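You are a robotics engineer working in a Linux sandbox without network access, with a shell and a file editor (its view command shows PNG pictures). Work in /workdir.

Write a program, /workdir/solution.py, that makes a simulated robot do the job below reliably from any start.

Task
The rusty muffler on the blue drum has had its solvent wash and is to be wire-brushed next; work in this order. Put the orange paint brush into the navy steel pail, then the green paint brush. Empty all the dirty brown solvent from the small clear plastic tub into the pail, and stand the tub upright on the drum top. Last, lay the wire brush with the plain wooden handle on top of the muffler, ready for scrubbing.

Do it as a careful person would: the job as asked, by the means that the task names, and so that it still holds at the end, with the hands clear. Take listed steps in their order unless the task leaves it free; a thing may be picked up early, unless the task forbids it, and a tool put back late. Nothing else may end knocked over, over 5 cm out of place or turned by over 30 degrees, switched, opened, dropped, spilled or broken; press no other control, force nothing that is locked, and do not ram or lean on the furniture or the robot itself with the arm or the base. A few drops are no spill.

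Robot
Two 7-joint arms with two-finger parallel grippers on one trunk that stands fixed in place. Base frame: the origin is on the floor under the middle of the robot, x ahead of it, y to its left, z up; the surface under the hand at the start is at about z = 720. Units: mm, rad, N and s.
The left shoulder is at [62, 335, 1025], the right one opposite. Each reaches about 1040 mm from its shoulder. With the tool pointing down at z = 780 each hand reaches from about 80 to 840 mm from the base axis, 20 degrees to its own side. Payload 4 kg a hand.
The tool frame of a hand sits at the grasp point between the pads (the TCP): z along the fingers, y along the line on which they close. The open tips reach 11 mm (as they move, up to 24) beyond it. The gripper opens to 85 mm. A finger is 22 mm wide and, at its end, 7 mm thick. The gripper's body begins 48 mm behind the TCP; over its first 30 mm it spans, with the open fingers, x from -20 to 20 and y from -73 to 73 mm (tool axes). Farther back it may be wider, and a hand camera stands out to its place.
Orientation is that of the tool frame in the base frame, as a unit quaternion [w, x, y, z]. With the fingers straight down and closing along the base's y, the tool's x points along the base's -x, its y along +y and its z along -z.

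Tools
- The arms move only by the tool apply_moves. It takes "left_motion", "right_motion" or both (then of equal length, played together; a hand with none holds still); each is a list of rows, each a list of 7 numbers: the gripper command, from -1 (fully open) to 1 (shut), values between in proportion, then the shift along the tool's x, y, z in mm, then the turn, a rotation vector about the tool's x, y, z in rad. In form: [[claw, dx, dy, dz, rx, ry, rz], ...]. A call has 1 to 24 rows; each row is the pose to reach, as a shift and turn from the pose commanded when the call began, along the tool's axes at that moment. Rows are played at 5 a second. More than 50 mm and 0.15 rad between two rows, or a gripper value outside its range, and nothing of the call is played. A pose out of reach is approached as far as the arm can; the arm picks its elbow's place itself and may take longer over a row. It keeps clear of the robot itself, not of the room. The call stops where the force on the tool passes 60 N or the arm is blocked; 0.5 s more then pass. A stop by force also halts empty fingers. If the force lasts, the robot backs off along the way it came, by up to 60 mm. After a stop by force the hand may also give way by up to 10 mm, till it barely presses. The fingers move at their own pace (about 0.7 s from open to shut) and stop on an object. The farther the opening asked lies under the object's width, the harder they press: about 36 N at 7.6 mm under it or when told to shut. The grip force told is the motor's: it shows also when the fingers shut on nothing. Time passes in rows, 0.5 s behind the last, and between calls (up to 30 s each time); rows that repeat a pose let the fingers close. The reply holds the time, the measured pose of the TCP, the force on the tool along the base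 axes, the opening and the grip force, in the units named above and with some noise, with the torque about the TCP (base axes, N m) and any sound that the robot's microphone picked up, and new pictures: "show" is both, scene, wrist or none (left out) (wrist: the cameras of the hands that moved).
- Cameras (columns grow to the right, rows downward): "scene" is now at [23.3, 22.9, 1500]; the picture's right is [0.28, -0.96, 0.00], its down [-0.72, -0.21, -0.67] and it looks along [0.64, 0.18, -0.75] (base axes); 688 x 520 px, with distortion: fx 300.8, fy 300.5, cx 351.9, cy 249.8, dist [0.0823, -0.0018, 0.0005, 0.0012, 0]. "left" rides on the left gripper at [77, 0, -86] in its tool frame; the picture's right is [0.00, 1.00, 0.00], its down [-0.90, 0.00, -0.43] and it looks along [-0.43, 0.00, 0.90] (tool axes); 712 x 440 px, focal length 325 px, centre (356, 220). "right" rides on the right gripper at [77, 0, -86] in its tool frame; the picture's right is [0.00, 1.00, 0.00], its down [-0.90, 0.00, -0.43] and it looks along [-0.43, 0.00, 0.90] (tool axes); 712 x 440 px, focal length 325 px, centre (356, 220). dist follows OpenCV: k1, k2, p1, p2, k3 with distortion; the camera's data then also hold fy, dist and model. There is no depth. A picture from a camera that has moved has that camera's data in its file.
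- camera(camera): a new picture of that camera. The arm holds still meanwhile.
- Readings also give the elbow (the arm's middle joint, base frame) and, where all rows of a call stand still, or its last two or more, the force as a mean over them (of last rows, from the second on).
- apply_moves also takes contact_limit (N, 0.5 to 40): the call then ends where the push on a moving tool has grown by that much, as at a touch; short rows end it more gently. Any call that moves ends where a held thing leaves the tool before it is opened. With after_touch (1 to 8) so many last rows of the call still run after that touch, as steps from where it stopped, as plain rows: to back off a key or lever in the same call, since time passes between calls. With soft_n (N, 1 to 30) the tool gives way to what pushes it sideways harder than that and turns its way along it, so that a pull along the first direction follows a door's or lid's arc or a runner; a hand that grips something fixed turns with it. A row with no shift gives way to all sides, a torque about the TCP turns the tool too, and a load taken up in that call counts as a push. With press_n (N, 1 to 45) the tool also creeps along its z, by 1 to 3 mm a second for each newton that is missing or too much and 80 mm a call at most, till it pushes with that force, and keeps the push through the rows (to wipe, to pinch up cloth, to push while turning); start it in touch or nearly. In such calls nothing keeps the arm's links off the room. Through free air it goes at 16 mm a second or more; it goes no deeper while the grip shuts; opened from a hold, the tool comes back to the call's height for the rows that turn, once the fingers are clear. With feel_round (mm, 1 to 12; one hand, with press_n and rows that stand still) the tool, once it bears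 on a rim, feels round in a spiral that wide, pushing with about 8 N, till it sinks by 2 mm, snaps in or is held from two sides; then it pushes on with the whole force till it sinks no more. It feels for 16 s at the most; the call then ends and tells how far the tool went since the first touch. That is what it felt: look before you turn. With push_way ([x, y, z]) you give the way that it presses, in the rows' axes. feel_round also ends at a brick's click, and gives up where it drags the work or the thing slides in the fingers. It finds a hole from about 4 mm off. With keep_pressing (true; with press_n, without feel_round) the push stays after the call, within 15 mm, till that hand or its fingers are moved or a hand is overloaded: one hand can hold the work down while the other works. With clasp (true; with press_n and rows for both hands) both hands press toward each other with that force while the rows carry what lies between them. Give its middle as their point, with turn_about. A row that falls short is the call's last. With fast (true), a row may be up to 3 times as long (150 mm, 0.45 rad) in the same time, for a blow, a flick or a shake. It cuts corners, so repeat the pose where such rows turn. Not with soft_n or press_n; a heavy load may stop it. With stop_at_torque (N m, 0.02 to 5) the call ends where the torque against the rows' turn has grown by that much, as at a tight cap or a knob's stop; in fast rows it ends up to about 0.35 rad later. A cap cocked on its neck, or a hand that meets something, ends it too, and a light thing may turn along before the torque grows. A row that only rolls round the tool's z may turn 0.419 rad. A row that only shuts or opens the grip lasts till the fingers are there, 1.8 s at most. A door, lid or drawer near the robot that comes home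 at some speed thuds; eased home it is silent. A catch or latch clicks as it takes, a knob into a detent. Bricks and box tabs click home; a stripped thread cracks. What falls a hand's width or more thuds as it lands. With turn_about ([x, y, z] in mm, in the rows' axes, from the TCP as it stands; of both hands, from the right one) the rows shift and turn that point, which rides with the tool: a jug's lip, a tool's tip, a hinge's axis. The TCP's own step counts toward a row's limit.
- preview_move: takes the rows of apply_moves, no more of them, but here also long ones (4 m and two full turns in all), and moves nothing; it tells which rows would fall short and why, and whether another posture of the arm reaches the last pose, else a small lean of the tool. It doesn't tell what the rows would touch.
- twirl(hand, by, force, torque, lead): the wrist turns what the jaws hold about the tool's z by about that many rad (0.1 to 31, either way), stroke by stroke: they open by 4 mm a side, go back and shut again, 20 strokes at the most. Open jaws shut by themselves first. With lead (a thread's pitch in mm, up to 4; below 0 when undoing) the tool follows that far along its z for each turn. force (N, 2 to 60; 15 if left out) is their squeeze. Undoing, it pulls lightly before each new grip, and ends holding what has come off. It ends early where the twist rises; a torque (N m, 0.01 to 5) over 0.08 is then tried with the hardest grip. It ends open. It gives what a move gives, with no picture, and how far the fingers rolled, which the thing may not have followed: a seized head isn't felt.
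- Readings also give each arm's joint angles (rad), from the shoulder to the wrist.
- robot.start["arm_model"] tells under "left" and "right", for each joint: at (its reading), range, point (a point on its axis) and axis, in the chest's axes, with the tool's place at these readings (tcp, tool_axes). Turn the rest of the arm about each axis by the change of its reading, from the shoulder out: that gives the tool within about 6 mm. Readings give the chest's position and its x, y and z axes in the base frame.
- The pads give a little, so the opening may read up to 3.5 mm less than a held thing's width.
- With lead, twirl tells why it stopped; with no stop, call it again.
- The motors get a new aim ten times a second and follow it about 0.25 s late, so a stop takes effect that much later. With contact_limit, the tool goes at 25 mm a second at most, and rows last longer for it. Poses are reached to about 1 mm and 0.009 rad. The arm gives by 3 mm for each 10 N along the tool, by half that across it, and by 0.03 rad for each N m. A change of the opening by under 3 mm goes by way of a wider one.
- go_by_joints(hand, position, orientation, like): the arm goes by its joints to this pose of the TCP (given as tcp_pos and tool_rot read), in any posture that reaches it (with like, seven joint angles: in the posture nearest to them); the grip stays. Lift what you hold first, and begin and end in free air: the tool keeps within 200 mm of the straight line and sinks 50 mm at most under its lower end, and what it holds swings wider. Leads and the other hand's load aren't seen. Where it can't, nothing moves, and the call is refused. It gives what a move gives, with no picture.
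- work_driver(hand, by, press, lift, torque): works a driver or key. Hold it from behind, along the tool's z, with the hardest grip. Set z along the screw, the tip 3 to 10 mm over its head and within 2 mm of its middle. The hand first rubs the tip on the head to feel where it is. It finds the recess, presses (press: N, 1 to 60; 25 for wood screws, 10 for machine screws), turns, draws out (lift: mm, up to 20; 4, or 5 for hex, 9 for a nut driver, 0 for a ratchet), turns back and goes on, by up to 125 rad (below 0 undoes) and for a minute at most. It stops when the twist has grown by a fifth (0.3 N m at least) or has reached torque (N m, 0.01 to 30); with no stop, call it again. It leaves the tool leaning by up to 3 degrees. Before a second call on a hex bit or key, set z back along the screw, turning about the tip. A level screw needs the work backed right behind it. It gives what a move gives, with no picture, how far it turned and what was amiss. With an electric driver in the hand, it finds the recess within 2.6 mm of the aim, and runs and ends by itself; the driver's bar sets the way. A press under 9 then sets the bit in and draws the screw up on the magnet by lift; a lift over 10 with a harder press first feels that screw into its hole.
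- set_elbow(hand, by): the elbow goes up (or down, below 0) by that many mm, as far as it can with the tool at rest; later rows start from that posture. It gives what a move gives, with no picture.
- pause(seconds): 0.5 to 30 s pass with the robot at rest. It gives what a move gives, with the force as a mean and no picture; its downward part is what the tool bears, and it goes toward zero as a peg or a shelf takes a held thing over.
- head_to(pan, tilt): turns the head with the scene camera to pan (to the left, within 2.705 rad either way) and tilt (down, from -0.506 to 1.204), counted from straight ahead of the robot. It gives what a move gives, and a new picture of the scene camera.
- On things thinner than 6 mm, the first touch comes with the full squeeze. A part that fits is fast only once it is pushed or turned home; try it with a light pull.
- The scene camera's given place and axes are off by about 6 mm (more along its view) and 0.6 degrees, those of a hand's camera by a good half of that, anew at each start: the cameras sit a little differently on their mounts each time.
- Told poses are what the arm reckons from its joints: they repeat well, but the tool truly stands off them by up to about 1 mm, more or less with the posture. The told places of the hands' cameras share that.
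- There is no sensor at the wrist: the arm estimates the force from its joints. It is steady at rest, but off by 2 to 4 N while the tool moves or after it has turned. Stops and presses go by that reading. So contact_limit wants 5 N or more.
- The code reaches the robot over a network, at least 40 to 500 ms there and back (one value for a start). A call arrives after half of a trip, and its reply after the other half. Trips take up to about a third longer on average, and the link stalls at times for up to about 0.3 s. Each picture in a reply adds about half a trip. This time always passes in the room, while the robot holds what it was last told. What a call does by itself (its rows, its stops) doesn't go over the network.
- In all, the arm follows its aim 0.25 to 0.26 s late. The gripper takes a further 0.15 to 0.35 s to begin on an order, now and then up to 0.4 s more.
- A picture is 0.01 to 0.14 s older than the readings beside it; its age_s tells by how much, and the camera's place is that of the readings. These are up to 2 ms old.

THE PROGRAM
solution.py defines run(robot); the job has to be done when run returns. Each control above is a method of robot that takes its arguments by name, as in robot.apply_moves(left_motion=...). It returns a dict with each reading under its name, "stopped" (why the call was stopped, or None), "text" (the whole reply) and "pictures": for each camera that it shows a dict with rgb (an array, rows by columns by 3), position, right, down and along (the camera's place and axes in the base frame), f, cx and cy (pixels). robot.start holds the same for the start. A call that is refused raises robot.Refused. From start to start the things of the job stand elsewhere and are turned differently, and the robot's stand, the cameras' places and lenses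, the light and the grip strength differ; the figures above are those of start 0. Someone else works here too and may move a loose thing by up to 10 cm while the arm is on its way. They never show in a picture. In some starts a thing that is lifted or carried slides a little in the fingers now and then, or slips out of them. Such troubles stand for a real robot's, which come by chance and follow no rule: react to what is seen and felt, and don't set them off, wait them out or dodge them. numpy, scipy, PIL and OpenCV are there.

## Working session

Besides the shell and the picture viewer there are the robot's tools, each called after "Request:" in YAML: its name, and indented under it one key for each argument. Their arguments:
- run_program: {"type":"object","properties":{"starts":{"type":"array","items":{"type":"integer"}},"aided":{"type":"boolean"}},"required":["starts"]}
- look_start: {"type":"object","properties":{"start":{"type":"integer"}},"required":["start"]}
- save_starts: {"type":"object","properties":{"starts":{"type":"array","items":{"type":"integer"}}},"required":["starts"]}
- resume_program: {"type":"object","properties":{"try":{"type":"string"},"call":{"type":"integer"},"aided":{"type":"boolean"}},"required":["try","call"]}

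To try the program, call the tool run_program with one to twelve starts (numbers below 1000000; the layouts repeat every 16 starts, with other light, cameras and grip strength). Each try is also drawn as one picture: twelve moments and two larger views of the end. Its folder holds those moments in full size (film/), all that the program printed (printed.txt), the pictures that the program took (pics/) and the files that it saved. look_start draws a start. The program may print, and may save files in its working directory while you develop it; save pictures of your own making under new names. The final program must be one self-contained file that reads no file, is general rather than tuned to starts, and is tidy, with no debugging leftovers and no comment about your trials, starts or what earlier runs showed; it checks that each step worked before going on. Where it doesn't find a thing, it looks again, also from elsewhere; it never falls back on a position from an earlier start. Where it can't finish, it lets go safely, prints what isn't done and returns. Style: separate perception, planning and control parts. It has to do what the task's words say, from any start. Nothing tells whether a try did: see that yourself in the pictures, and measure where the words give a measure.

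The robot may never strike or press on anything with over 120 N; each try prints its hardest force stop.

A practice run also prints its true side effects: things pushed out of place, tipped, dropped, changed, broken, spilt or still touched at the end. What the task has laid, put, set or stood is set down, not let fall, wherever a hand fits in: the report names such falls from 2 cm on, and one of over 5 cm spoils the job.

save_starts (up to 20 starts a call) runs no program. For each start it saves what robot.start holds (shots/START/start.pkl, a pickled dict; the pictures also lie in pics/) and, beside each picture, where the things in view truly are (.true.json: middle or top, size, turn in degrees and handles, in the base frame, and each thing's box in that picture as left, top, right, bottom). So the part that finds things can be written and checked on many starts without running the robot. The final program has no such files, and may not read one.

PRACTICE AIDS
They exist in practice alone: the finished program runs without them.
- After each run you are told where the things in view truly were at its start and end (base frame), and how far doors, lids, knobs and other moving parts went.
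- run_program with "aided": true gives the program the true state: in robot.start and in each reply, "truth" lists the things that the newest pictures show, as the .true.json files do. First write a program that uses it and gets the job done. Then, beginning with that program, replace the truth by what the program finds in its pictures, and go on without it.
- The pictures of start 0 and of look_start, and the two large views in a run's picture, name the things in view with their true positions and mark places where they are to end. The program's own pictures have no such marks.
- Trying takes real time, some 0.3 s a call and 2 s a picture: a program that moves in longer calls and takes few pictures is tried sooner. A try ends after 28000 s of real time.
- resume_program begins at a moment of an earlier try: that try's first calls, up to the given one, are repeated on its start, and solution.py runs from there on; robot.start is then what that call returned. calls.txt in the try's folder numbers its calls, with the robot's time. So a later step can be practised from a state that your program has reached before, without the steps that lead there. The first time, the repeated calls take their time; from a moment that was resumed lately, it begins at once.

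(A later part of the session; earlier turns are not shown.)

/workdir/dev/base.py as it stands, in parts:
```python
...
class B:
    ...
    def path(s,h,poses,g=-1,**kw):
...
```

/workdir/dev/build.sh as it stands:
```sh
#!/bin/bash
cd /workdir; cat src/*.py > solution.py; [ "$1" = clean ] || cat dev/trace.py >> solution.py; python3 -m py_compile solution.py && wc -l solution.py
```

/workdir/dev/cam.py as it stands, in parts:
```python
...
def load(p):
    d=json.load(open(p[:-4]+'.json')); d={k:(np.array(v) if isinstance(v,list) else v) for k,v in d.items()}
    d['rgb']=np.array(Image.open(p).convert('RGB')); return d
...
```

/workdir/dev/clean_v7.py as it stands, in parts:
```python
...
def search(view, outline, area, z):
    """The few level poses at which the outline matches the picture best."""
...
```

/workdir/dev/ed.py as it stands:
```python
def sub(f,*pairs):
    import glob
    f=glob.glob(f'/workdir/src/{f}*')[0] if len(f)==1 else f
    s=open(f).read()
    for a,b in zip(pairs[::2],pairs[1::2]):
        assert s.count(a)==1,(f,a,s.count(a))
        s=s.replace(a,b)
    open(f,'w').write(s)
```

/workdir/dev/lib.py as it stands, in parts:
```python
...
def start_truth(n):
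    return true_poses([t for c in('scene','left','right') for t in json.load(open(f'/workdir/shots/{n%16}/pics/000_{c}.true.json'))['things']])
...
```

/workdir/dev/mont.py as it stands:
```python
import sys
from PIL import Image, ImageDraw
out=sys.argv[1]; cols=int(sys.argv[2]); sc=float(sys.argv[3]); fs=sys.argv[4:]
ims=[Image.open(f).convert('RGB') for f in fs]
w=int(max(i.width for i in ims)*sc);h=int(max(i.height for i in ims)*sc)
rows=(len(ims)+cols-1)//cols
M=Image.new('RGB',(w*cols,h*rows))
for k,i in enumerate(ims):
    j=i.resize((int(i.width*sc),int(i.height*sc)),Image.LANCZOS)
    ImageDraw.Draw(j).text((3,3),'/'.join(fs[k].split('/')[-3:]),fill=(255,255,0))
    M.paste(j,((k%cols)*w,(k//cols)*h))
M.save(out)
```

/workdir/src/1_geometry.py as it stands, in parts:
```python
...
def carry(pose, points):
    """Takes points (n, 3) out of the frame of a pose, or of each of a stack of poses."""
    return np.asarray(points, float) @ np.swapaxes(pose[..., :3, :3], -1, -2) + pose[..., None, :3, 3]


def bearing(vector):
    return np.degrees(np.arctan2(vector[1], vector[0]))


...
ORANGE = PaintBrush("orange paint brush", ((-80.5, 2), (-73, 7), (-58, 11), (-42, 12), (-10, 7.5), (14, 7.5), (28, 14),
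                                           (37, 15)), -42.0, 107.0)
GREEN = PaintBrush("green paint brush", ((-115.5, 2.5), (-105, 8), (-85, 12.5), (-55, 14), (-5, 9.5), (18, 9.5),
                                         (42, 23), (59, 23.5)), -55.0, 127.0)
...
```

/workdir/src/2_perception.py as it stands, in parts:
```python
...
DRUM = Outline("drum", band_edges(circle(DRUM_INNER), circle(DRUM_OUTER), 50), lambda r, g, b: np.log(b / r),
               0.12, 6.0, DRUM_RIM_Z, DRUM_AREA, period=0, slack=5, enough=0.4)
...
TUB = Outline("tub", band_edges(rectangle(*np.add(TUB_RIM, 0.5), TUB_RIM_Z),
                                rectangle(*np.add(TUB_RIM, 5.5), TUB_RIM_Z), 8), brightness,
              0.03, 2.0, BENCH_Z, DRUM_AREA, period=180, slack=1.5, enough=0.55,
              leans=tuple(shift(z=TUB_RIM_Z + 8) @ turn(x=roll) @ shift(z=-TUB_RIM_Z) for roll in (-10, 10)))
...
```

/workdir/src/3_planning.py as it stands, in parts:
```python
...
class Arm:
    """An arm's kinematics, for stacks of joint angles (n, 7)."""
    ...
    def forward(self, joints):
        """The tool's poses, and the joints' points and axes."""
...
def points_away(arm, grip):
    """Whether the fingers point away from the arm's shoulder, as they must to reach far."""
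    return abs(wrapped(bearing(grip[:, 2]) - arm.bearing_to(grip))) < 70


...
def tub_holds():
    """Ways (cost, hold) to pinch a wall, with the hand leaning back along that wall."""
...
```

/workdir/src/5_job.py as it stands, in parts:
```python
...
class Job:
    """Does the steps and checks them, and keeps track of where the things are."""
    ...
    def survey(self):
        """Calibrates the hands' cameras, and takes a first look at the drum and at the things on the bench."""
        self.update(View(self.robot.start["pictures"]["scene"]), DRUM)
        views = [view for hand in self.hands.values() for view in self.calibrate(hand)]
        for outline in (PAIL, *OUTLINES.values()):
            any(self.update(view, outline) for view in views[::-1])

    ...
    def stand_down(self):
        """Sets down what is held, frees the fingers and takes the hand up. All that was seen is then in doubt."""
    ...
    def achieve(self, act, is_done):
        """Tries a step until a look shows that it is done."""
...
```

Request:
run_program:
  starts: [10000,10001,10002,10003,10004,10005,10006,10007,10008,10009,10010,10011]

```text
start 10000: the program ran to its end; ended at 332 s after 140 calls; force stops 0; side effects: none; picture: runs/068_start10000/film.png
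truly, at the start (base frame, mm): orange paint brush middle [550.0, -14.0, 726.0], turned -90.0 degrees; navy steel pail middle [411.0, 376.0, 795.0], turned -142.0 degrees; green paint brush middle [414.0, -25.0, 726.0], turned -126.0 degrees; clear plastic tub middle [926.0, -115.0, 749.0], turned -89.0 degrees; wooden wire brush middle [757.0, -110.0, 738.0], turned 62.0 degrees; rusty muffler middle [919.0, 136.0, 767.0], turned -66.0 degrees
truly, at the end (base frame, mm): orange paint brush middle [412.0, 377.0, 753.0], turned -60.0 degrees; navy steel pail middle [411.0, 376.0, 795.0], turned -142.0 degrees; green paint brush middle [407.0, 372.0, 804.0], turned 31.0 degrees; clear plastic tub middle [926.0, -93.0, 749.0], turned -88.0 degrees; wooden wire brush middle [896.0, 72.0, 804.0], turned 33.0 degrees; rusty muffler middle [919.0, 136.0, 767.0], turned -66.0 degrees; dirty old bolt middle [908.0, 338.0, 727.0], turned -70.0 degrees; dirty old bolt middle [938.0, 367.0, 727.0], turned -8.0 degrees
Done.

start 10001: the program ran to its end; ended at 400 s after 154 calls; force stops 0; side effects: none; picture: runs/068_start10001/film.png
truly, at the start (base frame, mm): orange paint brush middle [473.0, -37.0, 726.0], turned -82.0 degrees; navy steel pail middle [347.0, 379.0, 795.0], turned 13.0 degrees; green paint brush middle [400.0, -22.0, 726.0], turned -90.0 degrees; clear plastic tub middle [876.0, -115.0, 749.0], turned -89.0 degrees; wooden wire brush middle [707.0, -110.0, 738.0], turned 62.0 degrees; rusty muffler middle [869.0, 136.0, 767.0], turned -66.0 degrees
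truly, at the end (base frame, mm): orange paint brush middle [345.0, 379.0, 753.0], turned -87.0 degrees; navy steel pail middle [349.0, 379.0, 795.0], turned 13.0 degrees; green paint brush middle [343.0, 379.0, 804.0], turned -14.0 degrees; clear plastic tub middle [896.0, -105.0, 749.0], turned -89.0 degrees; wooden wire brush middle [847.0, 70.0, 804.0], turned 35.0 degrees; rusty muffler middle [869.0, 136.0, 767.0], turned -66.0 degrees; dirty old bolt middle [858.0, 338.0, 727.0], turned -70.0 degrees
Trying again: the green paint brush isn't where it was.
Done.

start 10002: the program ran to its end; ended at 323 s after 137 calls; force stops 0; side effects: none; picture: runs/068_start10002/film.png
truly, at the start (base frame, mm): orange paint brush middle [507.0, -112.0, 726.0], turned 107.0 degrees; navy steel pail middle [372.0, 306.0, 795.0], turned 171.0 degrees; green paint brush middle [340.0, -88.0, 726.0], turned -81.0 degrees; clear plastic tub middle [876.0, -164.0, 749.0], turned -89.0 degrees; wooden wire brush middle [707.0, -160.0, 738.0], turned 62.0 degrees; rusty muffler middle [869.0, 86.0, 767.0], turned -66.0 degrees
truly, at the end (base frame, mm): orange paint brush middle [368.0, 306.0, 753.0], turned -90.0 degrees; navy steel pail middle [372.0, 306.0, 795.0], turned 171.0 degrees; green paint brush middle [378.0, 307.0, 804.0], turned -165.0 degrees; clear plastic tub middle [895.0, -155.0, 749.0], turned -88.0 degrees; wooden wire brush middle [850.0, 19.0, 804.0], turned 43.0 degrees; rusty muffler middle [869.0, 86.0, 767.0], turned -66.0 degrees; dirty old bolt middle [858.0, 288.0, 727.0], turned -70.0 degrees
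Done.

start 10003: the program ran to its end; ended at 392 s after 139 calls; force stops 0; side effects: none; picture: runs/068_start10003/film.png
truly, at the start (base frame, mm): orange paint brush middle [500.0, 36.0, 726.0], turned -90.0 degrees; navy steel pail middle [412.0, 428.0, 795.0], turned 163.0 degrees; green paint brush middle [348.0, -10.0, 726.0], turned -137.0 degrees; clear plastic tub middle [876.0, -65.0, 749.0], turned -89.0 degrees; wooden wire brush middle [707.0, -60.0, 738.0], turned 62.0 degrees; rusty muffler middle [869.0, 186.0, 767.0], turned -66.0 degrees
truly, at the end (base frame, mm): orange paint brush middle [412.0, 429.0, 751.0], turned -62.0 degrees; navy steel pail middle [412.0, 428.0, 795.0], turned 163.0 degrees; green paint brush middle [407.0, 427.0, 804.0], turned 14.0 degrees; clear plastic tub middle [895.0, -53.0, 749.0], turned -88.0 degrees; wooden wire brush middle [846.0, 121.0, 804.0], turned 35.0 degrees; rusty muffler middle [869.0, 186.0, 767.0], turned -66.0 degrees; dirty old bolt middle [858.0, 388.0, 727.0], turned -70.0 degrees
Done.

start 10004: the program ran to its end; ended at 331 s after 139 calls; force stops 0; side effects: none; picture: runs/068_start10004/film.png
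truly, at the start (base frame, mm): orange paint brush middle [476.0, 82.0, 726.0], turned -93.0 degrees; navy steel pail middle [376.0, 344.0, 795.0], turned 104.0 degrees; green paint brush middle [352.0, -29.0, 726.0], turned -104.0 degrees; clear plastic tub middle [876.0, -65.0, 749.0], turned -89.0 degrees; wooden wire brush middle [707.0, -60.0, 738.0], turned 62.0 degrees; rusty muffler middle [869.0, 186.0, 767.0], turned -66.0 degrees
truly, at the end (base frame, mm): orange paint brush middle [376.0, 344.0, 753.0], turned -45.0 degrees; navy steel pail middle [376.0, 344.0, 795.0], turned 104.0 degrees; green paint brush middle [373.0, 339.0, 804.0], turned 30.0 degrees; clear plastic tub middle [897.0, -57.0, 749.0], turned -88.0 degrees; wooden wire brush middle [848.0, 124.0, 803.0], turned 32.0 degrees; rusty muffler middle [869.0, 186.0, 767.0], turned -66.0 degrees; dirty old bolt middle [858.0, 388.0, 727.0], turned -70.0 degrees
Done.

start 10005: the program ran to its end; ended at 333 s after 138 calls; force stops 0; side effects: none; picture: runs/068_start10005/film.png
truly, at the start (base frame, mm): orange paint brush middle [517.0, -15.0, 726.0], turned -107.0 degrees; navy steel pail middle [466.0, 328.0, 795.0], turned -33.0 degrees; green paint brush middle [416.0, -83.0, 726.0], turned -99.0 degrees; clear plastic tub middle [926.0, -115.0, 749.0], turned -89.0 degrees; wooden wire brush middle [757.0, -110.0, 738.0], turned 62.0 degrees; rusty muffler middle [919.0, 136.0, 767.0], turned -66.0 degrees
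truly, at the end (base frame, mm): orange paint brush middle [468.0, 330.0, 752.0], turned -76.0 degrees; navy steel pail middle [466.0, 328.0, 795.0], turned -33.0 degrees; green paint brush middle [470.0, 331.0, 804.0], turned -150.0 degrees; clear plastic tub middle [947.0, -107.0, 749.0], turned -88.0 degrees; wooden wire brush middle [897.0, 71.0, 804.0], turned 33.0 degrees; rusty muffler middle [919.0, 136.0, 767.0], turned -66.0 degrees; dirty old bolt middle [908.0, 338.0, 727.0], turned -70.0 degrees; dirty old bolt middle [938.0, 367.0, 727.0], turned -8.0 degrees
Done.

start 10006: the program ran to its end; ended at 332 s after 137 calls; force stops 0; side effects: none; picture: runs/068_start10006/film.png
truly, at the start (base frame, mm): orange paint brush middle [550.0, 67.0, 726.0], turned 78.0 degrees; navy steel pail middle [435.0, 330.0, 795.0], turned -118.0 degrees; green paint brush middle [453.0, -78.0, 726.0], turned -86.0 degrees; clear plastic tub middle [926.0, -115.0, 749.0], turned -89.0 degrees; wooden wire brush middle [757.0, -110.0, 738.0], turned 62.0 degrees; rusty muffler middle [919.0, 136.0, 767.0], turned -66.0 degrees
truly, at the end (base frame, mm): orange paint brush middle [433.0, 330.0, 753.0], turned 73.0 degrees; navy steel pail middle [435.0, 330.0, 795.0], turned -118.0 degrees; green paint brush middle [430.0, 331.0, 804.0], turned -15.0 degrees; clear plastic tub middle [947.0, -106.0, 749.0], turned -88.0 degrees; wooden wire brush middle [897.0, 72.0, 804.0], turned 33.0 degrees; rusty muffler middle [919.0, 136.0, 767.0], turned -66.0 degrees; dirty old bolt middle [908.0, 338.0, 727.0], turned -70.0 degrees; dirty old bolt middle [938.0, 367.0, 727.0], turned -8.0 degrees
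Done.

start 10007: the program ran to its end; ended at 383 s after 159 calls; force stops 0; side effects: none; picture: runs/068_start10007/film.png
truly, at the start (base frame, mm): orange paint brush middle [312.0, -40.0, 726.0], turned 90.0 degrees; navy steel pail middle [383.0, 301.0, 795.0], turned -80.0 degrees; green paint brush middle [451.0, -60.0, 726.0], turned 70.0 degrees; clear plastic tub middle [876.0, -115.0, 749.0], turned -89.0 degrees; wooden wire brush middle [707.0, -110.0, 738.0], turned 62.0 degrees; rusty muffler middle [869.0, 136.0, 767.0], turned -66.0 degrees
truly, at the end (base frame, mm): orange paint brush middle [382.0, 302.0, 751.0], turned -58.0 degrees; navy steel pail middle [383.0, 301.0, 795.0], turned -80.0 degrees; green paint brush middle [386.0, 306.0, 804.0], turned -136.0 degrees; clear plastic tub middle [884.0, -92.0, 749.0], turned -88.0 degrees; wooden wire brush middle [843.0, 72.0, 804.0], turned 33.0 degrees; rusty muffler middle [869.0, 136.0, 767.0], turned -66.0 degrees; dirty old bolt middle [858.0, 338.0, 727.0], turned -70.0 degrees
Trying again: the orange paint brush isn't where it was.
Done.

start 10008: the program ran to its end; ended at 454 s after 167 calls; force stops 0; side effects: none; picture: runs/068_start10008/film.png
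truly, at the start (base frame, mm): orange paint brush middle [516.0, 45.0, 726.0], turned -94.0 degrees; navy steel pail middle [413.0, 348.0, 795.0], turned -75.0 degrees; green paint brush middle [400.0, -22.0, 726.0], turned -90.0 degrees; clear plastic tub middle [876.0, -115.0, 749.0], turned -89.0 degrees; wooden wire brush middle [707.0, -110.0, 738.0], turned 62.0 degrees; rusty muffler middle [869.0, 136.0, 767.0], turned -66.0 degrees
truly, at the end (base frame, mm): orange paint brush middle [412.0, 348.0, 753.0], turned -60.0 degrees; navy steel pail middle [413.0, 348.0, 795.0], turned -75.0 degrees; green paint brush middle [409.0, 344.0, 804.0], turned 30.0 degrees; clear plastic tub middle [898.0, -102.0, 749.0], turned -88.0 degrees; wooden wire brush middle [846.0, 71.0, 804.0], turned 37.0 degrees; rusty muffler middle [869.0, 136.0, 767.0], turned -66.0 degrees; dirty old bolt middle [858.0, 338.0, 727.0], turned -70.0 degrees
Trying again: it slipped out of the fingers.
Done.

start 10009: the program ran to its end; ended at 380 s after 140 calls; force stops 0; side effects: none; picture: runs/068_start10009/film.png
truly, at the start (base frame, mm): orange paint brush middle [523.0, -56.0, 726.0], turned 74.0 degrees; navy steel pail middle [418.0, 276.0, 795.0], turned -105.0 degrees; green paint brush middle [395.0, -72.0, 726.0], turned -101.0 degrees; clear plastic tub middle [926.0, -115.0, 749.0], turned -89.0 degrees; wooden wire brush middle [757.0, -110.0, 738.0], turned 62.0 degrees; rusty muffler middle [919.0, 136.0, 767.0], turned -66.0 degrees
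truly, at the end (base frame, mm): orange paint brush middle [419.0, 276.0, 751.0], turned -104.0 degrees; navy steel pail middle [418.0, 274.0, 795.0], turned -105.0 degrees; green paint brush middle [414.0, 278.0, 804.0], turned -30.0 degrees; clear plastic tub middle [946.0, -106.0, 749.0], turned -88.0 degrees; wooden wire brush middle [895.0, 73.0, 804.0], turned 32.0 degrees; rusty muffler middle [919.0, 136.0, 767.0], turned -66.0 degrees; dirty old bolt middle [908.0, 338.0, 727.0], turned -70.0 degrees; dirty old bolt middle [938.0, 367.0, 727.0], turned -8.0 degrees
Done.

start 10010: the program ran to its end; ended at 592 s after 204 calls; force stops 0; side effects: none; picture: runs/068_start10010/film.png
truly, at the start (base frame, mm): orange paint brush middle [550.0, -14.0, 726.0], turned -90.0 degrees; navy steel pail middle [448.0, 253.0, 795.0], turned 94.0 degrees; green paint brush middle [415.0, -74.0, 726.0], turned -124.0 degrees; clear plastic tub middle [926.0, -115.0, 749.0], turned -89.0 degrees; wooden wire brush middle [757.0, -110.0, 738.0], turned 62.0 degrees; rusty muffler middle [919.0, 136.0, 767.0], turned -66.0 degrees
truly, at the end (base frame, mm): orange paint brush middle [445.0, 254.0, 752.0], turned -88.0 degrees; navy steel pail middle [448.0, 253.0, 795.0], turned 94.0 degrees; green paint brush middle [443.0, 256.0, 804.0], turned -16.0 degrees; clear plastic tub middle [947.0, -106.0, 749.0], turned -88.0 degrees; wooden wire brush middle [895.0, 73.0, 804.0], turned 32.0 degrees; rusty muffler middle [919.0, 136.0, 767.0], turned -66.0 degrees; dirty old bolt middle [908.0, 338.0, 727.0], turned -70.0 degrees; dirty old bolt middle [938.0, 367.0, 727.0], turned -8.0 degrees
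Trying again: the orange paint brush isn't where it was.
Trying again: the orange paint brush isn't where it was.
Done.

start 10011: the program ran to its end; ended at 352 s after 151 calls; force stops 0; side effects: none; picture: runs/068_start10011/film.png
truly, at the start (base frame, mm): orange paint brush middle [500.0, -14.0, 726.0], turned -90.0 degrees; navy steel pail middle [347.0, 184.0, 795.0], turned 94.0 degrees; green paint brush middle [350.0, -36.0, 726.0], turned -21.0 degrees; clear plastic tub middle [876.0, -115.0, 749.0], turned -89.0 degrees; wooden wire brush middle [707.0, -110.0, 738.0], turned 62.0 degrees; rusty muffler middle [869.0, 136.0, 767.0], turned -66.0 degrees
truly, at the end (base frame, mm): orange paint brush middle [346.0, 184.0, 753.0], turned -75.0 degrees; navy steel pail middle [348.0, 184.0, 795.0], turned 94.0 degrees; green paint brush middle [342.0, 183.0, 804.0], turned 0.0 degrees; clear plastic tub middle [897.0, -105.0, 749.0], turned -88.0 degrees; wooden wire brush middle [844.0, 72.0, 804.0], turned 33.0 degrees; rusty muffler middle [869.0, 136.0, 767.0], turned -66.0 degrees; dirty old bolt middle [858.0, 338.0, 727.0], turned -70.0 degrees
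Trying again: the orange paint brush isn't where it was.
Done.
```

```bash
cd /workdir; cat dev/ends.py; python3 dev/ends.py 068
```

```text
import sys,glob,re
from PIL import Image, ImageDraw
ds=sorted(glob.glob(f'runs/{sys.argv[1]}_*'),key=lambda s:int(re.search(r'start(\d+)',s)[1]))
W,H=480,230
M=Image.new('RGB',(W*3,H*((len(ds)+2)//3)))
for k,d in enumerate(ds):
    a=Image.open(sorted(glob.glob(d+'/pics/*.png'))[-1]).convert('RGB').crop((70,0,650,400)).resize((333,230),Image.LANCZOS)
    b=Image.open(sorted(glob.glob(d+'/film/*.png'))[-1]).convert('RGB').crop((240,70,400,320)).resize((147,230),Image.LANCZOS)
    M.paste(b,(k%3*W,k//3*H)); M.paste(a,(k%3*W+147,k//3*H)); ImageDraw.Draw(M).text((k%3*W+3,k//3*H+3),d[5:],fill='yellow')
M.save('/tmp/m.png')
```

View /tmp/m.png

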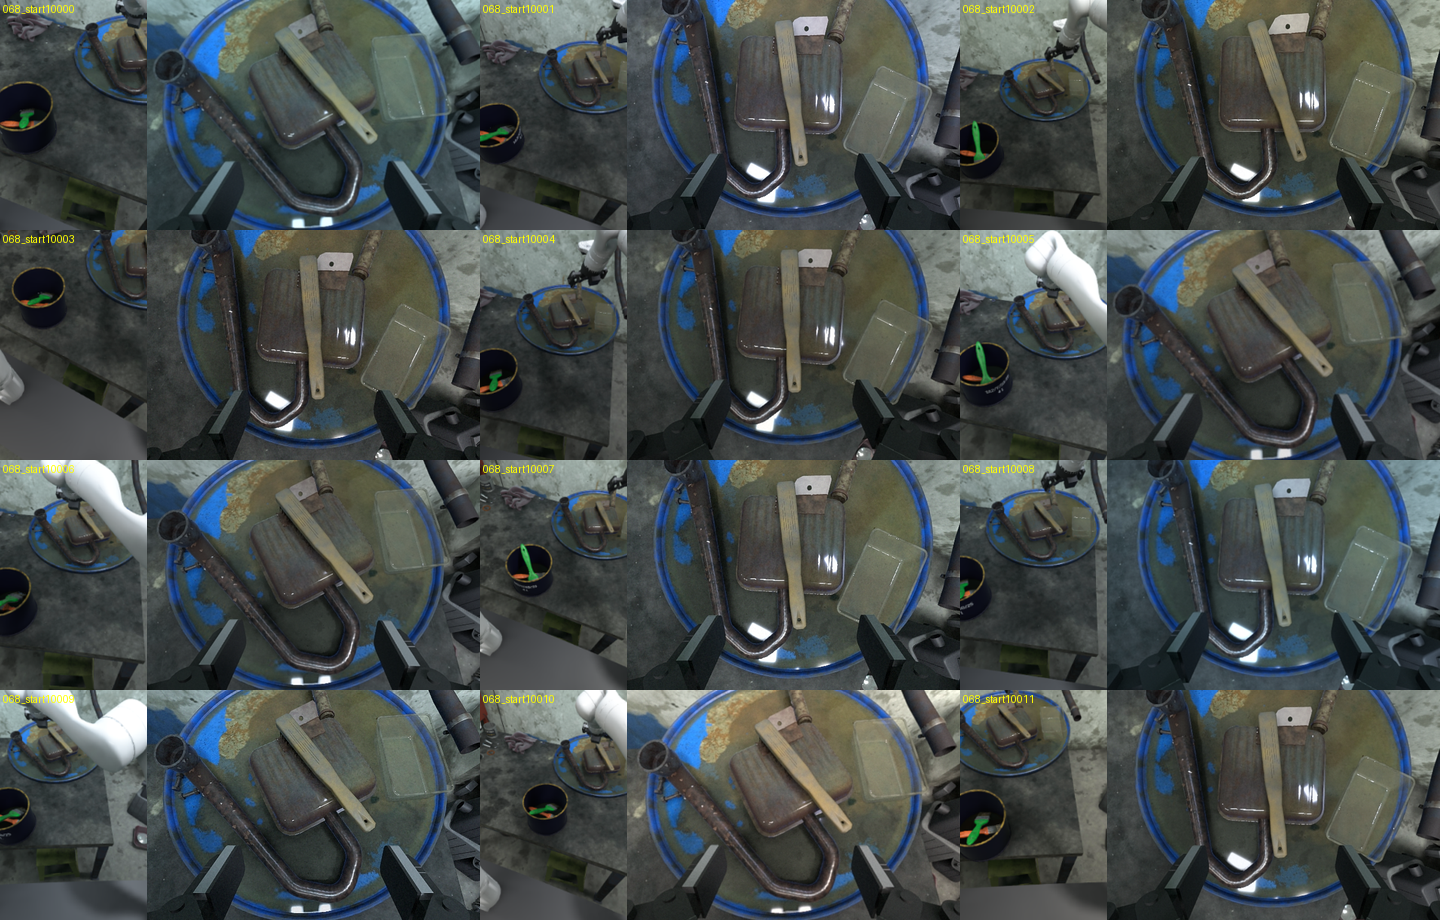

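```bash
cd /workdir; grep -n -i -E "left the tool|thud|slip" runs/068_start10008/calls.txt | cut -c1-260 | head; sed -n 1,3p runs/068_start10008/calls.txt | cut -c1-200; ls runs/068_start10008/pics/*.png | xargs -n1 basename | tr '\n' ' '; echo; ls runs/068_start10010/pics/*.png | xargs -n1 basename | tr '\n' ' '
```

```text
1 11.2 s go_by_joints
2 15.8 s go_by_joints
3 16.2 s camera
000_left.png 000_right.png 000_scene.png 004_left.png 008_left.png 010_left.png 013_left.png 017_right.png 020_right.png 022_right.png 025_right.png 032_left.png 034_left.png 037_left.png 045_left.png 049_left.png 051_left.png 061_left.png 066_left.png 068_left.png 071_left.png 081_left.png 085_left.png 087_left.png 096_left.png 100_right.png 105_right.png 107_right.png 111_right.png 118_right.png 139_right.png 142_right.png 144_right.png 150_right.png 152_right.png 156_right.png 166_right.png 170_right.png 174_right.png 176_right.png 182_right.png 184_right.png 187_right.png 192_right.png 202_right.png 
000_left.png 000_right.png 000_scene.png 004_left.png 007_left.png 009_left.png 012_left.png 017_right.png 020_right.png 022_right.png 025_right.png 032_left.png 034_left.png 040_left.png 043_left.png 049_right.png 056_right.png 058_right.png 061_right.png 066_right.png 070_left.png 075_right.png 081_right.png 083_right.png 086_right.png 103_left.png 106_left.png 108_left.png 115_left.png 119_left.png 121_left.png 130_left.png 135_right.png 142_left.png 144_left.png 146_left.png 155_left.png 159_left.png 161_left.png 169_left.png 172_right.png 177_right.png 179_right.png 182_right.png 189_right.png 210_right.png 213_right.png 217_right.png 219_right.png 224_right.png 227_right.png 230_right.png 234_right.png 244_right.png 
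```

Request:
run_program:
  starts: [10012,10013,10014,10015]

```text
start 10012: the program ran to its end; ended at 329 s after 137 calls; force stops 0; side effects: none; picture: runs/069_start10012/film.png
truly, at the start (base frame, mm): orange paint brush middle [500.0, -14.0, 726.0], turned -90.0 degrees; navy steel pail middle [405.0, 245.0, 795.0], turned 46.0 degrees; green paint brush middle [350.0, -83.0, 726.0], turned 28.0 degrees; clear plastic tub middle [876.0, -115.0, 749.0], turned -89.0 degrees; wooden wire brush middle [707.0, -110.0, 738.0], turned 62.0 degrees; rusty muffler middle [869.0, 136.0, 767.0], turned -66.0 degrees
truly, at the end (base frame, mm): orange paint brush middle [408.0, 247.0, 753.0], turned -62.0 degrees; navy steel pail middle [405.0, 245.0, 795.0], turned 46.0 degrees; green paint brush middle [401.0, 243.0, 804.0], turned 15.0 degrees; clear plastic tub middle [897.0, -103.0, 749.0], turned -88.0 degrees; wooden wire brush middle [844.0, 72.0, 804.0], turned 33.0 degrees; rusty muffler middle [869.0, 136.0, 767.0], turned -66.0 degrees; dirty old bolt middle [858.0, 338.0, 727.0], turned -70.0 degrees
Done.

start 10013: the program ran to its end; ended at 328 s after 138 calls; force stops 0; side effects: none; picture: runs/069_start10013/film.png
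truly, at the start (base frame, mm): orange paint brush middle [500.0, -14.0, 726.0], turned -90.0 degrees; navy steel pail middle [361.0, 271.0, 795.0], turned 72.0 degrees; green paint brush middle [415.0, -38.0, 726.0], turned 108.0 degrees; clear plastic tub middle [876.0, -115.0, 749.0], turned -89.0 degrees; wooden wire brush middle [707.0, -110.0, 738.0], turned 62.0 degrees; rusty muffler middle [869.0, 136.0, 767.0], turned -66.0 degrees
truly, at the end (base frame, mm): orange paint brush middle [356.0, 268.0, 752.0], turned -44.0 degrees; navy steel pail middle [359.0, 269.0, 795.0], turned 71.0 degrees; green paint brush middle [362.0, 273.0, 804.0], turned -120.0 degrees; clear plastic tub middle [895.0, -105.0, 749.0], turned -88.0 degrees; wooden wire brush middle [844.0, 73.0, 804.0], turned 32.0 degrees; rusty muffler middle [869.0, 136.0, 767.0], turned -66.0 degrees; dirty old bolt middle [858.0, 338.0, 727.0], turned -70.0 degrees
Done.

start 10014: the program ran to its end; ended at 474 s after 185 calls; force stops 0; side effects: none; picture: runs/069_start10014/film.png
truly, at the start (base frame, mm): orange paint brush middle [487.0, -88.0, 726.0], turned -81.0 degrees; navy steel pail middle [377.0, 314.0, 795.0], turned -117.0 degrees; green paint brush middle [320.0, 5.0, 726.0], turned 75.0 degrees; clear plastic tub middle [876.0, -115.0, 749.0], turned -89.0 degrees; wooden wire brush middle [707.0, -110.0, 738.0], turned 62.0 degrees; rusty muffler middle [869.0, 136.0, 767.0], turned -66.0 degrees
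truly, at the end (base frame, mm): orange paint brush middle [376.0, 313.0, 753.0], turned -60.0 degrees; navy steel pail middle [377.0, 314.0, 795.0], turned -117.0 degrees; green paint brush middle [372.0, 312.0, 804.0], turned 15.0 degrees; clear plastic tub middle [895.0, -107.0, 749.0], turned -88.0 degrees; wooden wire brush middle [847.0, 72.0, 804.0], turned 33.0 degrees; rusty muffler middle [869.0, 136.0, 767.0], turned -66.0 degrees; dirty old bolt middle [858.0, 338.0, 727.0], turned -70.0 degrees
Trying again: the fingers met something at the tub.
Trying again: the fingers met something at the tub.
Trying again: the fingers met something at the tub.
Done.

start 10015: the program ran to its end; ended at 430 s after 172 calls; force stops 0; side effects: none; picture: runs/069_start10015/film.png
truly, at the start (base frame, mm): orange paint brush middle [447.0, -41.0, 726.0], turned -81.0 degrees; navy steel pail middle [400.0, 259.0, 795.0], turned -87.0 degrees; green paint brush middle [335.0, -53.0, 726.0], turned -83.0 degrees; clear plastic tub middle [876.0, -115.0, 749.0], turned -89.0 degrees; wooden wire brush middle [707.0, -110.0, 738.0], turned 62.0 degrees; rusty muffler middle [869.0, 136.0, 767.0], turned -66.0 degrees
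truly, at the end (base frame, mm): orange paint brush middle [402.0, 261.0, 752.0], turned -63.0 degrees; navy steel pail middle [400.0, 259.0, 795.0], turned -87.0 degrees; green paint brush middle [405.0, 262.0, 804.0], turned -135.0 degrees; clear plastic tub middle [900.0, -105.0, 749.0], turned -89.0 degrees; wooden wire brush middle [847.0, 73.0, 804.0], turned 33.0 degrees; rusty muffler middle [869.0, 136.0, 767.0], turned -66.0 degrees; dirty old bolt middle [858.0, 338.0, 727.0], turned -70.0 degrees
Trying again: the orange paint brush isn't where it was.
Trying again: it slipped out of the fingers.
Done.
```

```bash
cd /workdir; cmp solution.py dev/clean_v7.py && echo same; python3 dev/ends.py 069; for s in 10014 10015; do ls runs/069_start$s/pics/*.png | xargs -n1 basename | tr '\n' ' '; echo; done; sed -n 118,150p runs/068_start10008/calls.txt | tr '\n' ';'
```

```text
same
000_left.png 000_right.png 000_scene.png 004_left.png 007_left.png 009_left.png 012_left.png 016_right.png 019_right.png 021_right.png 024_right.png 029_right.png 032_right.png 035_right.png 043_right.png 047_right.png 049_right.png 059_right.png 065_left.png 067_left.png 070_left.png 077_left.png 081_left.png 083_left.png 092_left.png 096_right.png 101_right.png 103_right.png 111_left.png 115_right.png 120_right.png 122_right.png 130_left.png 134_right.png 139_right.png 141_right.png 149_left.png 152_right.png 157_right.png 159_right.png 162_right.png 170_right.png 191_right.png 194_right.png 196_right.png 202_right.png 204_right.png 207_right.png 211_right.png 221_right.png 
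000_left.png 000_right.png 000_scene.png 004_left.png 007_left.png 009_left.png 012_left.png 016_right.png 019_right.png 021_right.png 024_right.png 029_right.png 032_right.png 035_right.png 040_right.png 044_left.png 051_right.png 054_right.png 056_right.png 064_right.png 068_right.png 070_right.png 079_right.png 084_right.png 086_right.png 088_right.png 099_right.png 103_left.png 109_right.png 111_right.png 114_right.png 121_right.png 124_right.png 126_right.png 134_right.png 137_right.png 142_right.png 144_right.png 147_right.png 154_right.png 176_right.png 179_right.png 181_right.png 187_right.png 189_right.png 193_right.png 197_right.png 207_right.png 
118 355.6 s apply_moves;119 356.0 s camera;120 358.0 s apply_moves;121 358.4 s camera;122 362.1 s apply_moves;123 365.6 s apply_moves;124 366.0 s camera;125 368.2 s apply_moves;126 369.4 s apply_moves;127 372.4 s apply_moves;128 374.1 s apply_moves;129 376.1 s apply_moves;130 379.8 s go_by_joints;131 381.1 s apply_moves;132 383.2 s apply_moves;133 383.6 s camera;134 385.6 s apply_moves;135 386.7 s go_by_joints;136 388.0 s apply_moves;137 388.4 s camera;138 391.3 s apply_moves;139 393.5 s go_by_joints;140 394.7 s apply_moves;141 395.1 s camera;142 397.4 s apply_moves;143 397.8 s camera;144 405.8 s apply_moves;145 411.8 s go_by_joints;146 414.1 s apply_moves;147 416.0 s apply_moves;148 416.3 s camera;149 418.3 s apply_moves;150 418.7 s camera;
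```

View /tmp/m.png

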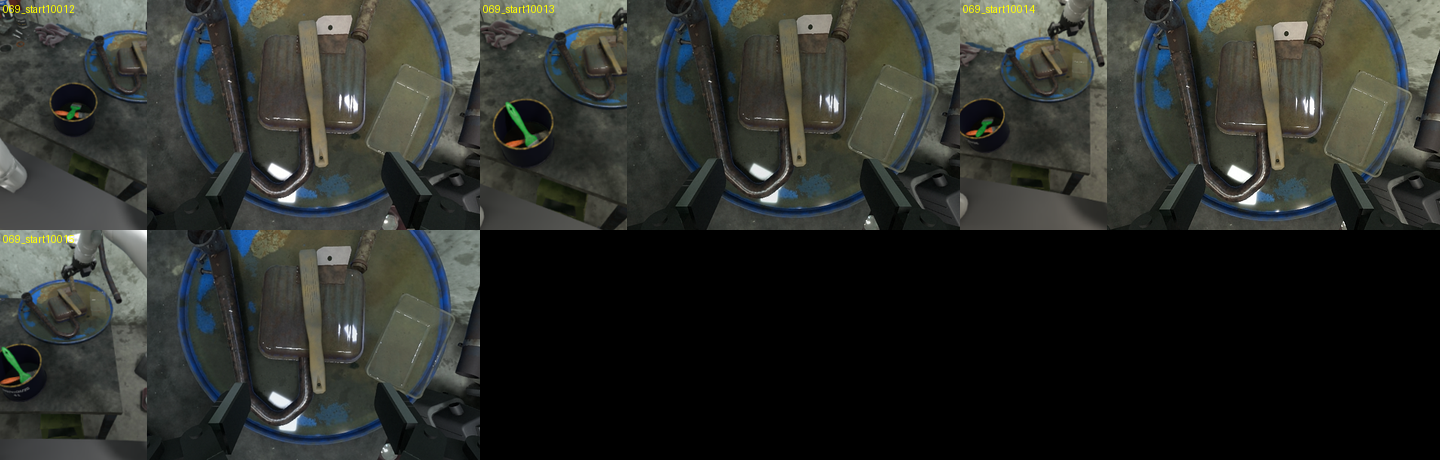

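```bash
cd /workdir; d=runs/069_start10014; sed -n 66,135p $d/calls.txt | sed 's/apply_moves/M/; s/go_by_joints/J/; s/ s / /' | tr '\n' ';'; python3 dev/mont.py /tmp/m.png 3 0.7 $d/pics/{103_right,122_right,141_right,159_right,162_right,115_right}.png
```

```text
66 165.7 M;67 167.3 M;68 169.5 M;69 173.7 J;70 175.5 M;71 175.7 camera;72 183.6 J;73 187.6 J;74 187.7 camera;75 196.9 J;76 198.8 M;77 200.6 M;78 200.8 camera;79 202.5 M;80 202.6 camera;81 206.1 M;82 209.3 M;83 211.8 M;84 215.4 J;85 217.2 M;86 220.1 J;87 220.2 camera;88 223.4 J;89 227.0 J;90 227.2 camera;91 236.7 J;92 238.6 M;93 240.6 M;94 240.8 camera;95 242.5 M;96 242.6 camera;97 246.1 M;98 249.6 M;99 252.0 M;100 255.6 J;101 257.2 M;102 262.4 J;103 262.5 camera;104 267.9 J;105 271.4 J;106 271.6 camera;107 279.9 J;108 281.8 M;109 283.6 M;110 283.8 camera;111 285.5 M;112 285.6 camera;113 289.1 M;114 291.9 M;115 294.4 M;116 298.0 J;117 299.6 M;118 304.8 J;119 305.0 camera;120 310.4 J;121 314.4 J;122 314.6 camera;123 327.0 J;124 329.6 M;125 332.3 M;126 332.4 camera;127 334.3 M;128 334.4 camera;129 338.1 M;130 341.8 M;131 341.9 camera;132 343.8 M;133 344.9 M;134 347.1 M;135 349.8 M;
```

View /tmp/m.png

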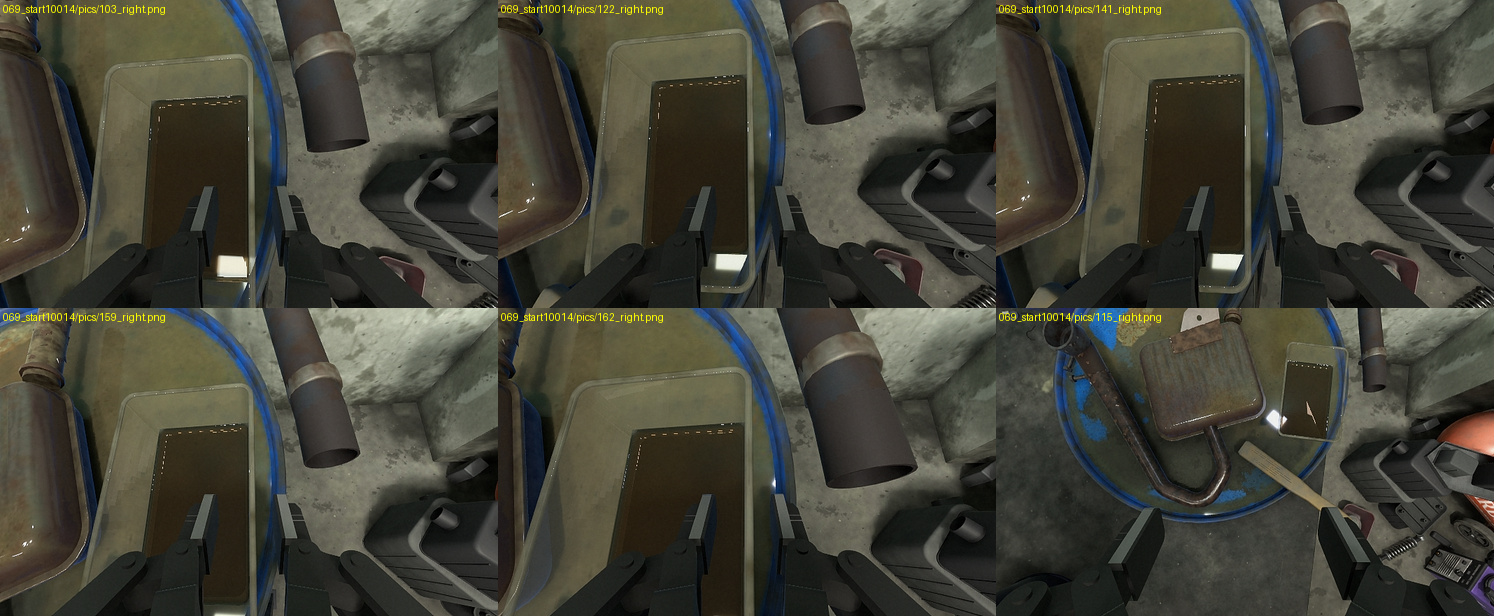

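```bash
cd /workdir; cat > solution.py <<'E'
def run(robot):
    s = robot.start
    print(s["text"][:900])
    print([t for t in (s.get("truth") or []) if "tub" in t["name"]])
    r = robot.pause(seconds=1.0)
    print(r["right_tcp_pos"], r["right_ft_force"])
    r = robot.camera(camera="right")
    print([(t["name"], t["centre"], t["yaw"]) for t in r["truth"]])
    r = robot.head_to(pan=-0.15, tilt=0.75)
E
```

```text
(no output)
```

Request:
resume_program:
  try: "069_start10014"
  call: 82
  aided: true

```text
start 10014: the program ran to its end; ended at 213 s after 3 calls; force stops 0; side effects: none; picture: runs/070_start10014/film.png
truly, at the start (base frame, mm): orange paint brush middle [487.0, -88.0, 726.0], turned -81.0 degrees; navy steel pail middle [377.0, 314.0, 795.0], turned -117.0 degrees; green paint brush middle [320.0, 5.0, 726.0], turned 75.0 degrees; clear plastic tub middle [876.0, -115.0, 749.0], turned -89.0 degrees; wooden wire brush middle [707.0, -110.0, 738.0], turned 62.0 degrees; rusty muffler middle [869.0, 136.0, 767.0], turned -66.0 degrees
truly, at the end (base frame, mm): orange paint brush middle [376.0, 313.0, 753.0], turned -60.0 degrees; navy steel pail middle [377.0, 314.0, 795.0], turned -117.0 degrees; green paint brush middle [372.0, 312.0, 804.0], turned 15.0 degrees; clear plastic tub middle [876.0, -115.0, 749.0], turned -89.0 degrees; wooden wire brush middle [707.0, -110.0, 738.0], turned 62.0 degrees; rusty muffler middle [869.0, 136.0, 767.0], turned -66.0 degrees
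time: 209.3
left_tcp_pos: [399.7, 620.0, 1139.8]
left_tool_rot: [0.05, 0.707, 0.704, -0.049]
left_ft_force: [0.7, -4.5, -2.9]
left_ft_torque: [0.81, 0.43, -0.16]
left_opening: 85.2
left_finger_force: 0.0
left_joint angles: [-0.778, 0.398, 0.003, 1.066, -0.105, 1.775, -0.803]
left_elbow: [171.9, 448.1, 1413.0]
right_tcp_pos: [871.6, -164.0, 763.9]
right_tool_rot: [-0.063, 0.952, -0.007, 0.299]
right_ft_force: [-0.6, 1.0, -0.4]
right_ft_torque: [-0.22, -0.19, 0.14]
right_opening: 32.0
right_finger_force: 0.0
right_joint angles: [0.208, 1.166, 0.017, 0.995, -0.028, 0.36, -0.197]
right_elbow: [439.9, -255.0, 1189.9]
right joints allow a turn about the tool's z of: [3.491, -4.014]
chest position: [0.1, -0.0, 1024.6]
chest axes: [[1.0, 0.0, 0.0], [0.0, 1.0, 0.0], [0.0, 0.0, 1.0]]
head pan, tilt: [0.157, 0.983]
stopped in row 13 (right hand): the force on the tool changed by as much as was aske
[{'name': 'clear plastic tub', 'centre': [876.0, -115.0, 749.0], 'size': [106.0, 169.0, 58.0], 'yaw': -89.0, 'tilt': 0, 'foot_top_z': [720.0, 778.0]}]
[871.1, -164.2, 763.7] [0.5, 0.9, 0.9]
[('orange paint brush', [376.0, 313.0, 753.0], -60.0), ('navy steel pail', [377.0, 314.0, 795.0], -117.0), ('green paint brush', [372.0, 312.0, 804.0], 15.0), ('clear plastic tub', [876.0, -115.0, 749.0], -89.0), ('wooden wire brush', [707.0, -110.0, 738.0], 62.0), ('rusty muffler', [869.0, 136.0, 767.0], -66.0)]
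```

```bash
cd /workdir; cp dev/clean_v7.py solution.py; ls runs | tail -1; ls runs/$(ls runs | tail -1)/pics
```

```text
070_start10014
109_right.json
109_right.png
110_scene.json
110_scene.png
```

```bash
cd /workdir; cmp solution.py dev/clean_v7.py && echo restored; grep -l "met something at the tub" runs/*/printed.txt; python3 - <<'E'
import glob,re,numpy as np,collections
from scipy.spatial.transform import Rotation as R
out=collections.defaultdict(list)
for f in sorted(glob.glob('/workdir/runs/0[3-6]*/log.txt')):
    L=[l for l in open(f) if re.match(r'\s*\d+\s+[\d.]+ [RL] ',l) and ' q [' in l]
    for a,b in zip(L,L[1:]):
        oa,ob=(float(re.search(r' op ([\d.]+)',x)[1]) for x in (a,b))
        p=eval(re.search(r'(\[[^]]*\]) q',a)[1]); q=eval(re.search(r'q (\[[^]]*\])',a)[1])
        if 30<oa<34 and ob<8 and p[0]>780 and p[2]<785:
            z=R.from_quat(np.roll(q,-1)).as_matrix()[:,2]
            out[int(round(np.degrees(np.arctan2(abs(z[0]),-z[2]))/3)*3)].append((f.split('/')[-2],p[2],'stopped' in a))
for k,v in sorted(out.items()):
    print(k,len(v),'stopped',sum(x[2] for x in v),'z',np.round(np.percentile([x[1] for x in v],[0,50,100]),1),[x for x in v if x[2]][:6] if len(v)>12 else v)
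E
```

```text
restored
runs/069_start10014/printed.txt
```

View /workdir/runs/070_start10014/pics/109_right.png

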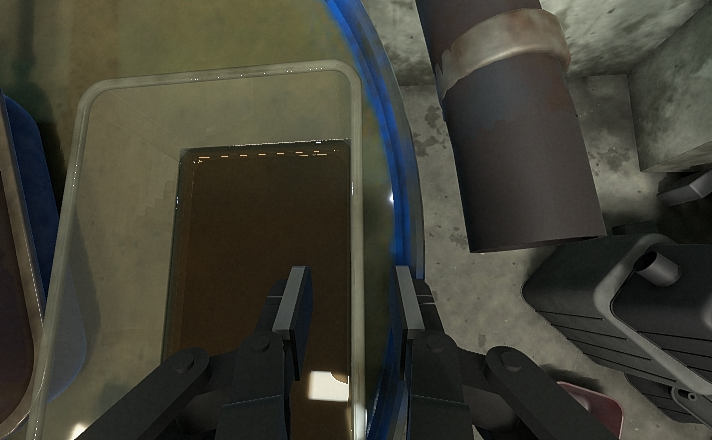

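```bash
cd /workdir; ls runs/*/log.txt | wc -l; grep -m3 " q " runs/067_start9028/log.txt; python3 - <<'E'
import glob,re,numpy as np,collections
from scipy.spatial.transform import Rotation as R
out=collections.defaultdict(list)
for f in sorted(glob.glob('/workdir/runs/0[1-6]*/log.txt')):
    L=[l for l in open(f) if ' q [' in l and ' op ' in l]
    for a,b in zip(L,L[1:]):
        try:
            oa,ob=(float(re.search(r' op ([\d.]+)',x)[1]) for x in (a,b))
            p=eval(re.search(r'(\[[^]]*\]) q',a)[1]); q=eval(re.search(r'q (\[[^]]*\])',a)[1])
        except Exception: continue
        if 30<oa<34 and ob<8 and p[0]>780 and p[2]<785:
            z=R.from_quat(np.roll(q,-1)).as_matrix()[:,2]
            out[int(round(np.degrees(np.arctan2(abs(z[0]),-z[2]))/5)*5)].append((f.split('/')[-2],p[2],'stopped' in a))
for k,v in sorted(out.items()):
    print(k,len(v),'stopped',sum(x[2] for x in v),'z',np.round(np.percentile([x[1] for x in v],[0,50,100]),1),[x for x in v if x[2]][:6] if len(v)>12 else v)
E
```

```text
129
1 11.1 R J [399.8, -459.6, 1140.1] op 85.2 f [-2.8, 3.0, 7.4] q [-0.4, 0.2, 0.1, 1.4, -0.1, 1.7, -1.1] 
2 15.9 L J [482.6, 354.2, 1030.0] op 85.2 f [2.4, 0.1, 2.0] q [-0.1, 0.3, -0.0, 1.6, 0.0, 1.3, 1.4] 
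4 21.0 L J [448.4, 148.2, 1029.9] op 85.2 f [2.7, 0.4, 1.5] q [0.4, 0.2, -0.1, 1.7, -0.0, 1.1, 0.1] 
```

```bash
cd /workdir; cat > dev/t62.py <<'E'
import sys,collections; sys.path.insert(0,'/workdir/dev')
exec(open('/workdir/dev/lib.py').read())
st=pickle.load(open('/workdir/shots/0/start.pkl','rb'))
arms={s[0].upper():Arm(st,s) for s in('left','right')}
out=collections.defaultdict(list)
for f in sorted(glob.glob('/workdir/runs/0[1-6]*/log.txt')):
    L=[l for l in open(f) if ' q [' in l and ' op ' in l]
    for a,b in zip(L,L[1:]):
        oa,ob=(float(re.search(r' op (-?[\d.]+)',x)[1]) for x in (a,b))
        p=eval(re.search(r'(\[[^]]*\]) op',a)[1]); q=eval(re.search(r'q (\[[^]]*\])',a)[1])
        if 30<oa<34 and ob<8 and p[0]>780 and p[2]<785:
            z=arms[a.split()[2]].forward(np.array([q]))[0][0][:3,2]
            pitch=np.degrees(np.arctan2(abs(z[0]),-z[2]))
            out[min((35,45,52),key=lambda k:abs(k-pitch)),a.split()[2]].append((f.split('/')[-2],p[2],'stopped' in a))
for k,v in sorted(out.items()):
    print(k,len(v),'stopped',sum(x[2] for x in v),'z',np.round(np.percentile([x[1] for x in v],[0,50,100]),1),[x for x in v if x[2]][:6] if len(v)>12 else v)
T=start_truth(14)
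for cost,h in tub_holds():
    g=T[TUB]@h.grasp
    if points_away(arms['R'],g) and abs(bearing(g[:,2]))<30 and g[1,3]<T[TUB][1,3]:
        c=carry(g,[(x,y,23) for x in(-11,11) for y in (-23,-16,16,23)])
        k=c[:,2].argmin()
        print(round(cost,2),round(np.degrees(np.arcsin(g[0,2]))),g[:3,3],'lowest tip z',c[k,2].round(1),'radius on drum',np.linalg.norm(c[k,:2]-T[DRUM][:2,3]).round())
E
python3 dev/t62.py
```

```text
(45, 'R') 43 stopped 0 z [760.9 762.2 778.1] []
(52, 'R') 8 stopped 0 z [764.5 765.3 766.8] [('013_start19', 764.7, False), ('014_start16', 765.6, False), ('014_start16', 764.5, False), ('014_start18', 765.3, False), ('014_start19', 764.8, False), ('014_start19', 765.4, False), ('015_start18', 765.4, False), ('017_start35', 766.8, False)]
0.1 45 [ 871.9 -163.3  761.6] lowest tip z 734.9 radius on drum 284.0
0.5 45 [ 851.9 -163.6  761.6] lowest tip z 734.9 radius on drum 286.0
0.6 35 [ 871.9 -162.9  758.6] lowest tip z 730.9 radius on drum 284.0
1.0 35 [ 851.9 -163.2  758.6] lowest tip z 730.9 radius on drum 286.0
0.45 52 [ 871.9 -163.9  766.6] lowest tip z 741.1 radius on drum 284.0
0.85 52 [ 851.9 -164.2  766.6] lowest tip z 741.1 radius on drum 286.0
```

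```bash
cd /workdir; python3 - <<'E'
import sys; sys.path.insert(0,'dev')
from ed import sub
sub('3','bites = {45: 15.0, 35: 18.0, 52: 10.0}','bites = {45: 15.0, 35: 13.0, 52: 10.0}')
E
python3 dev/t62.py | tail -6; dev/build.sh; cat >> solution.py <<'E'

_holds=tub_holds
def tub_holds():
    for cost,h in _holds():
        yield cost+(0 if -h.grasp[2,2]>0.78 else 10),h
def _run(robot):
    job=Job(robot); job.survey()
    for b in (ORANGE,GREEN):
        job.achieve(partial(job.put_brush,b),partial(job.brush_is_in,b))
    job.achieve(job.empty_tub,job.tub_is_done)
    print('Done'); job.stand_down()
E
```

```text
0.1 45 [ 871.9 -163.3  761.6] lowest tip z 734.9 radius on drum 284.0
0.5 45 [ 851.9 -163.6  761.6] lowest tip z 734.9 radius on drum 286.0
0.6 35 [ 871.9 -163.5  763.6] lowest tip z 735.8 radius on drum 284.0
1.0 35 [ 851.9 -163.8  763.6] lowest tip z 735.8 radius on drum 287.0
0.45 52 [ 871.9 -163.9  766.6] lowest tip z 741.1 radius on drum 284.0
0.85 52 [ 851.9 -164.2  766.6] lowest tip z 741.1 radius on drum 286.0
1690 solution.py
```

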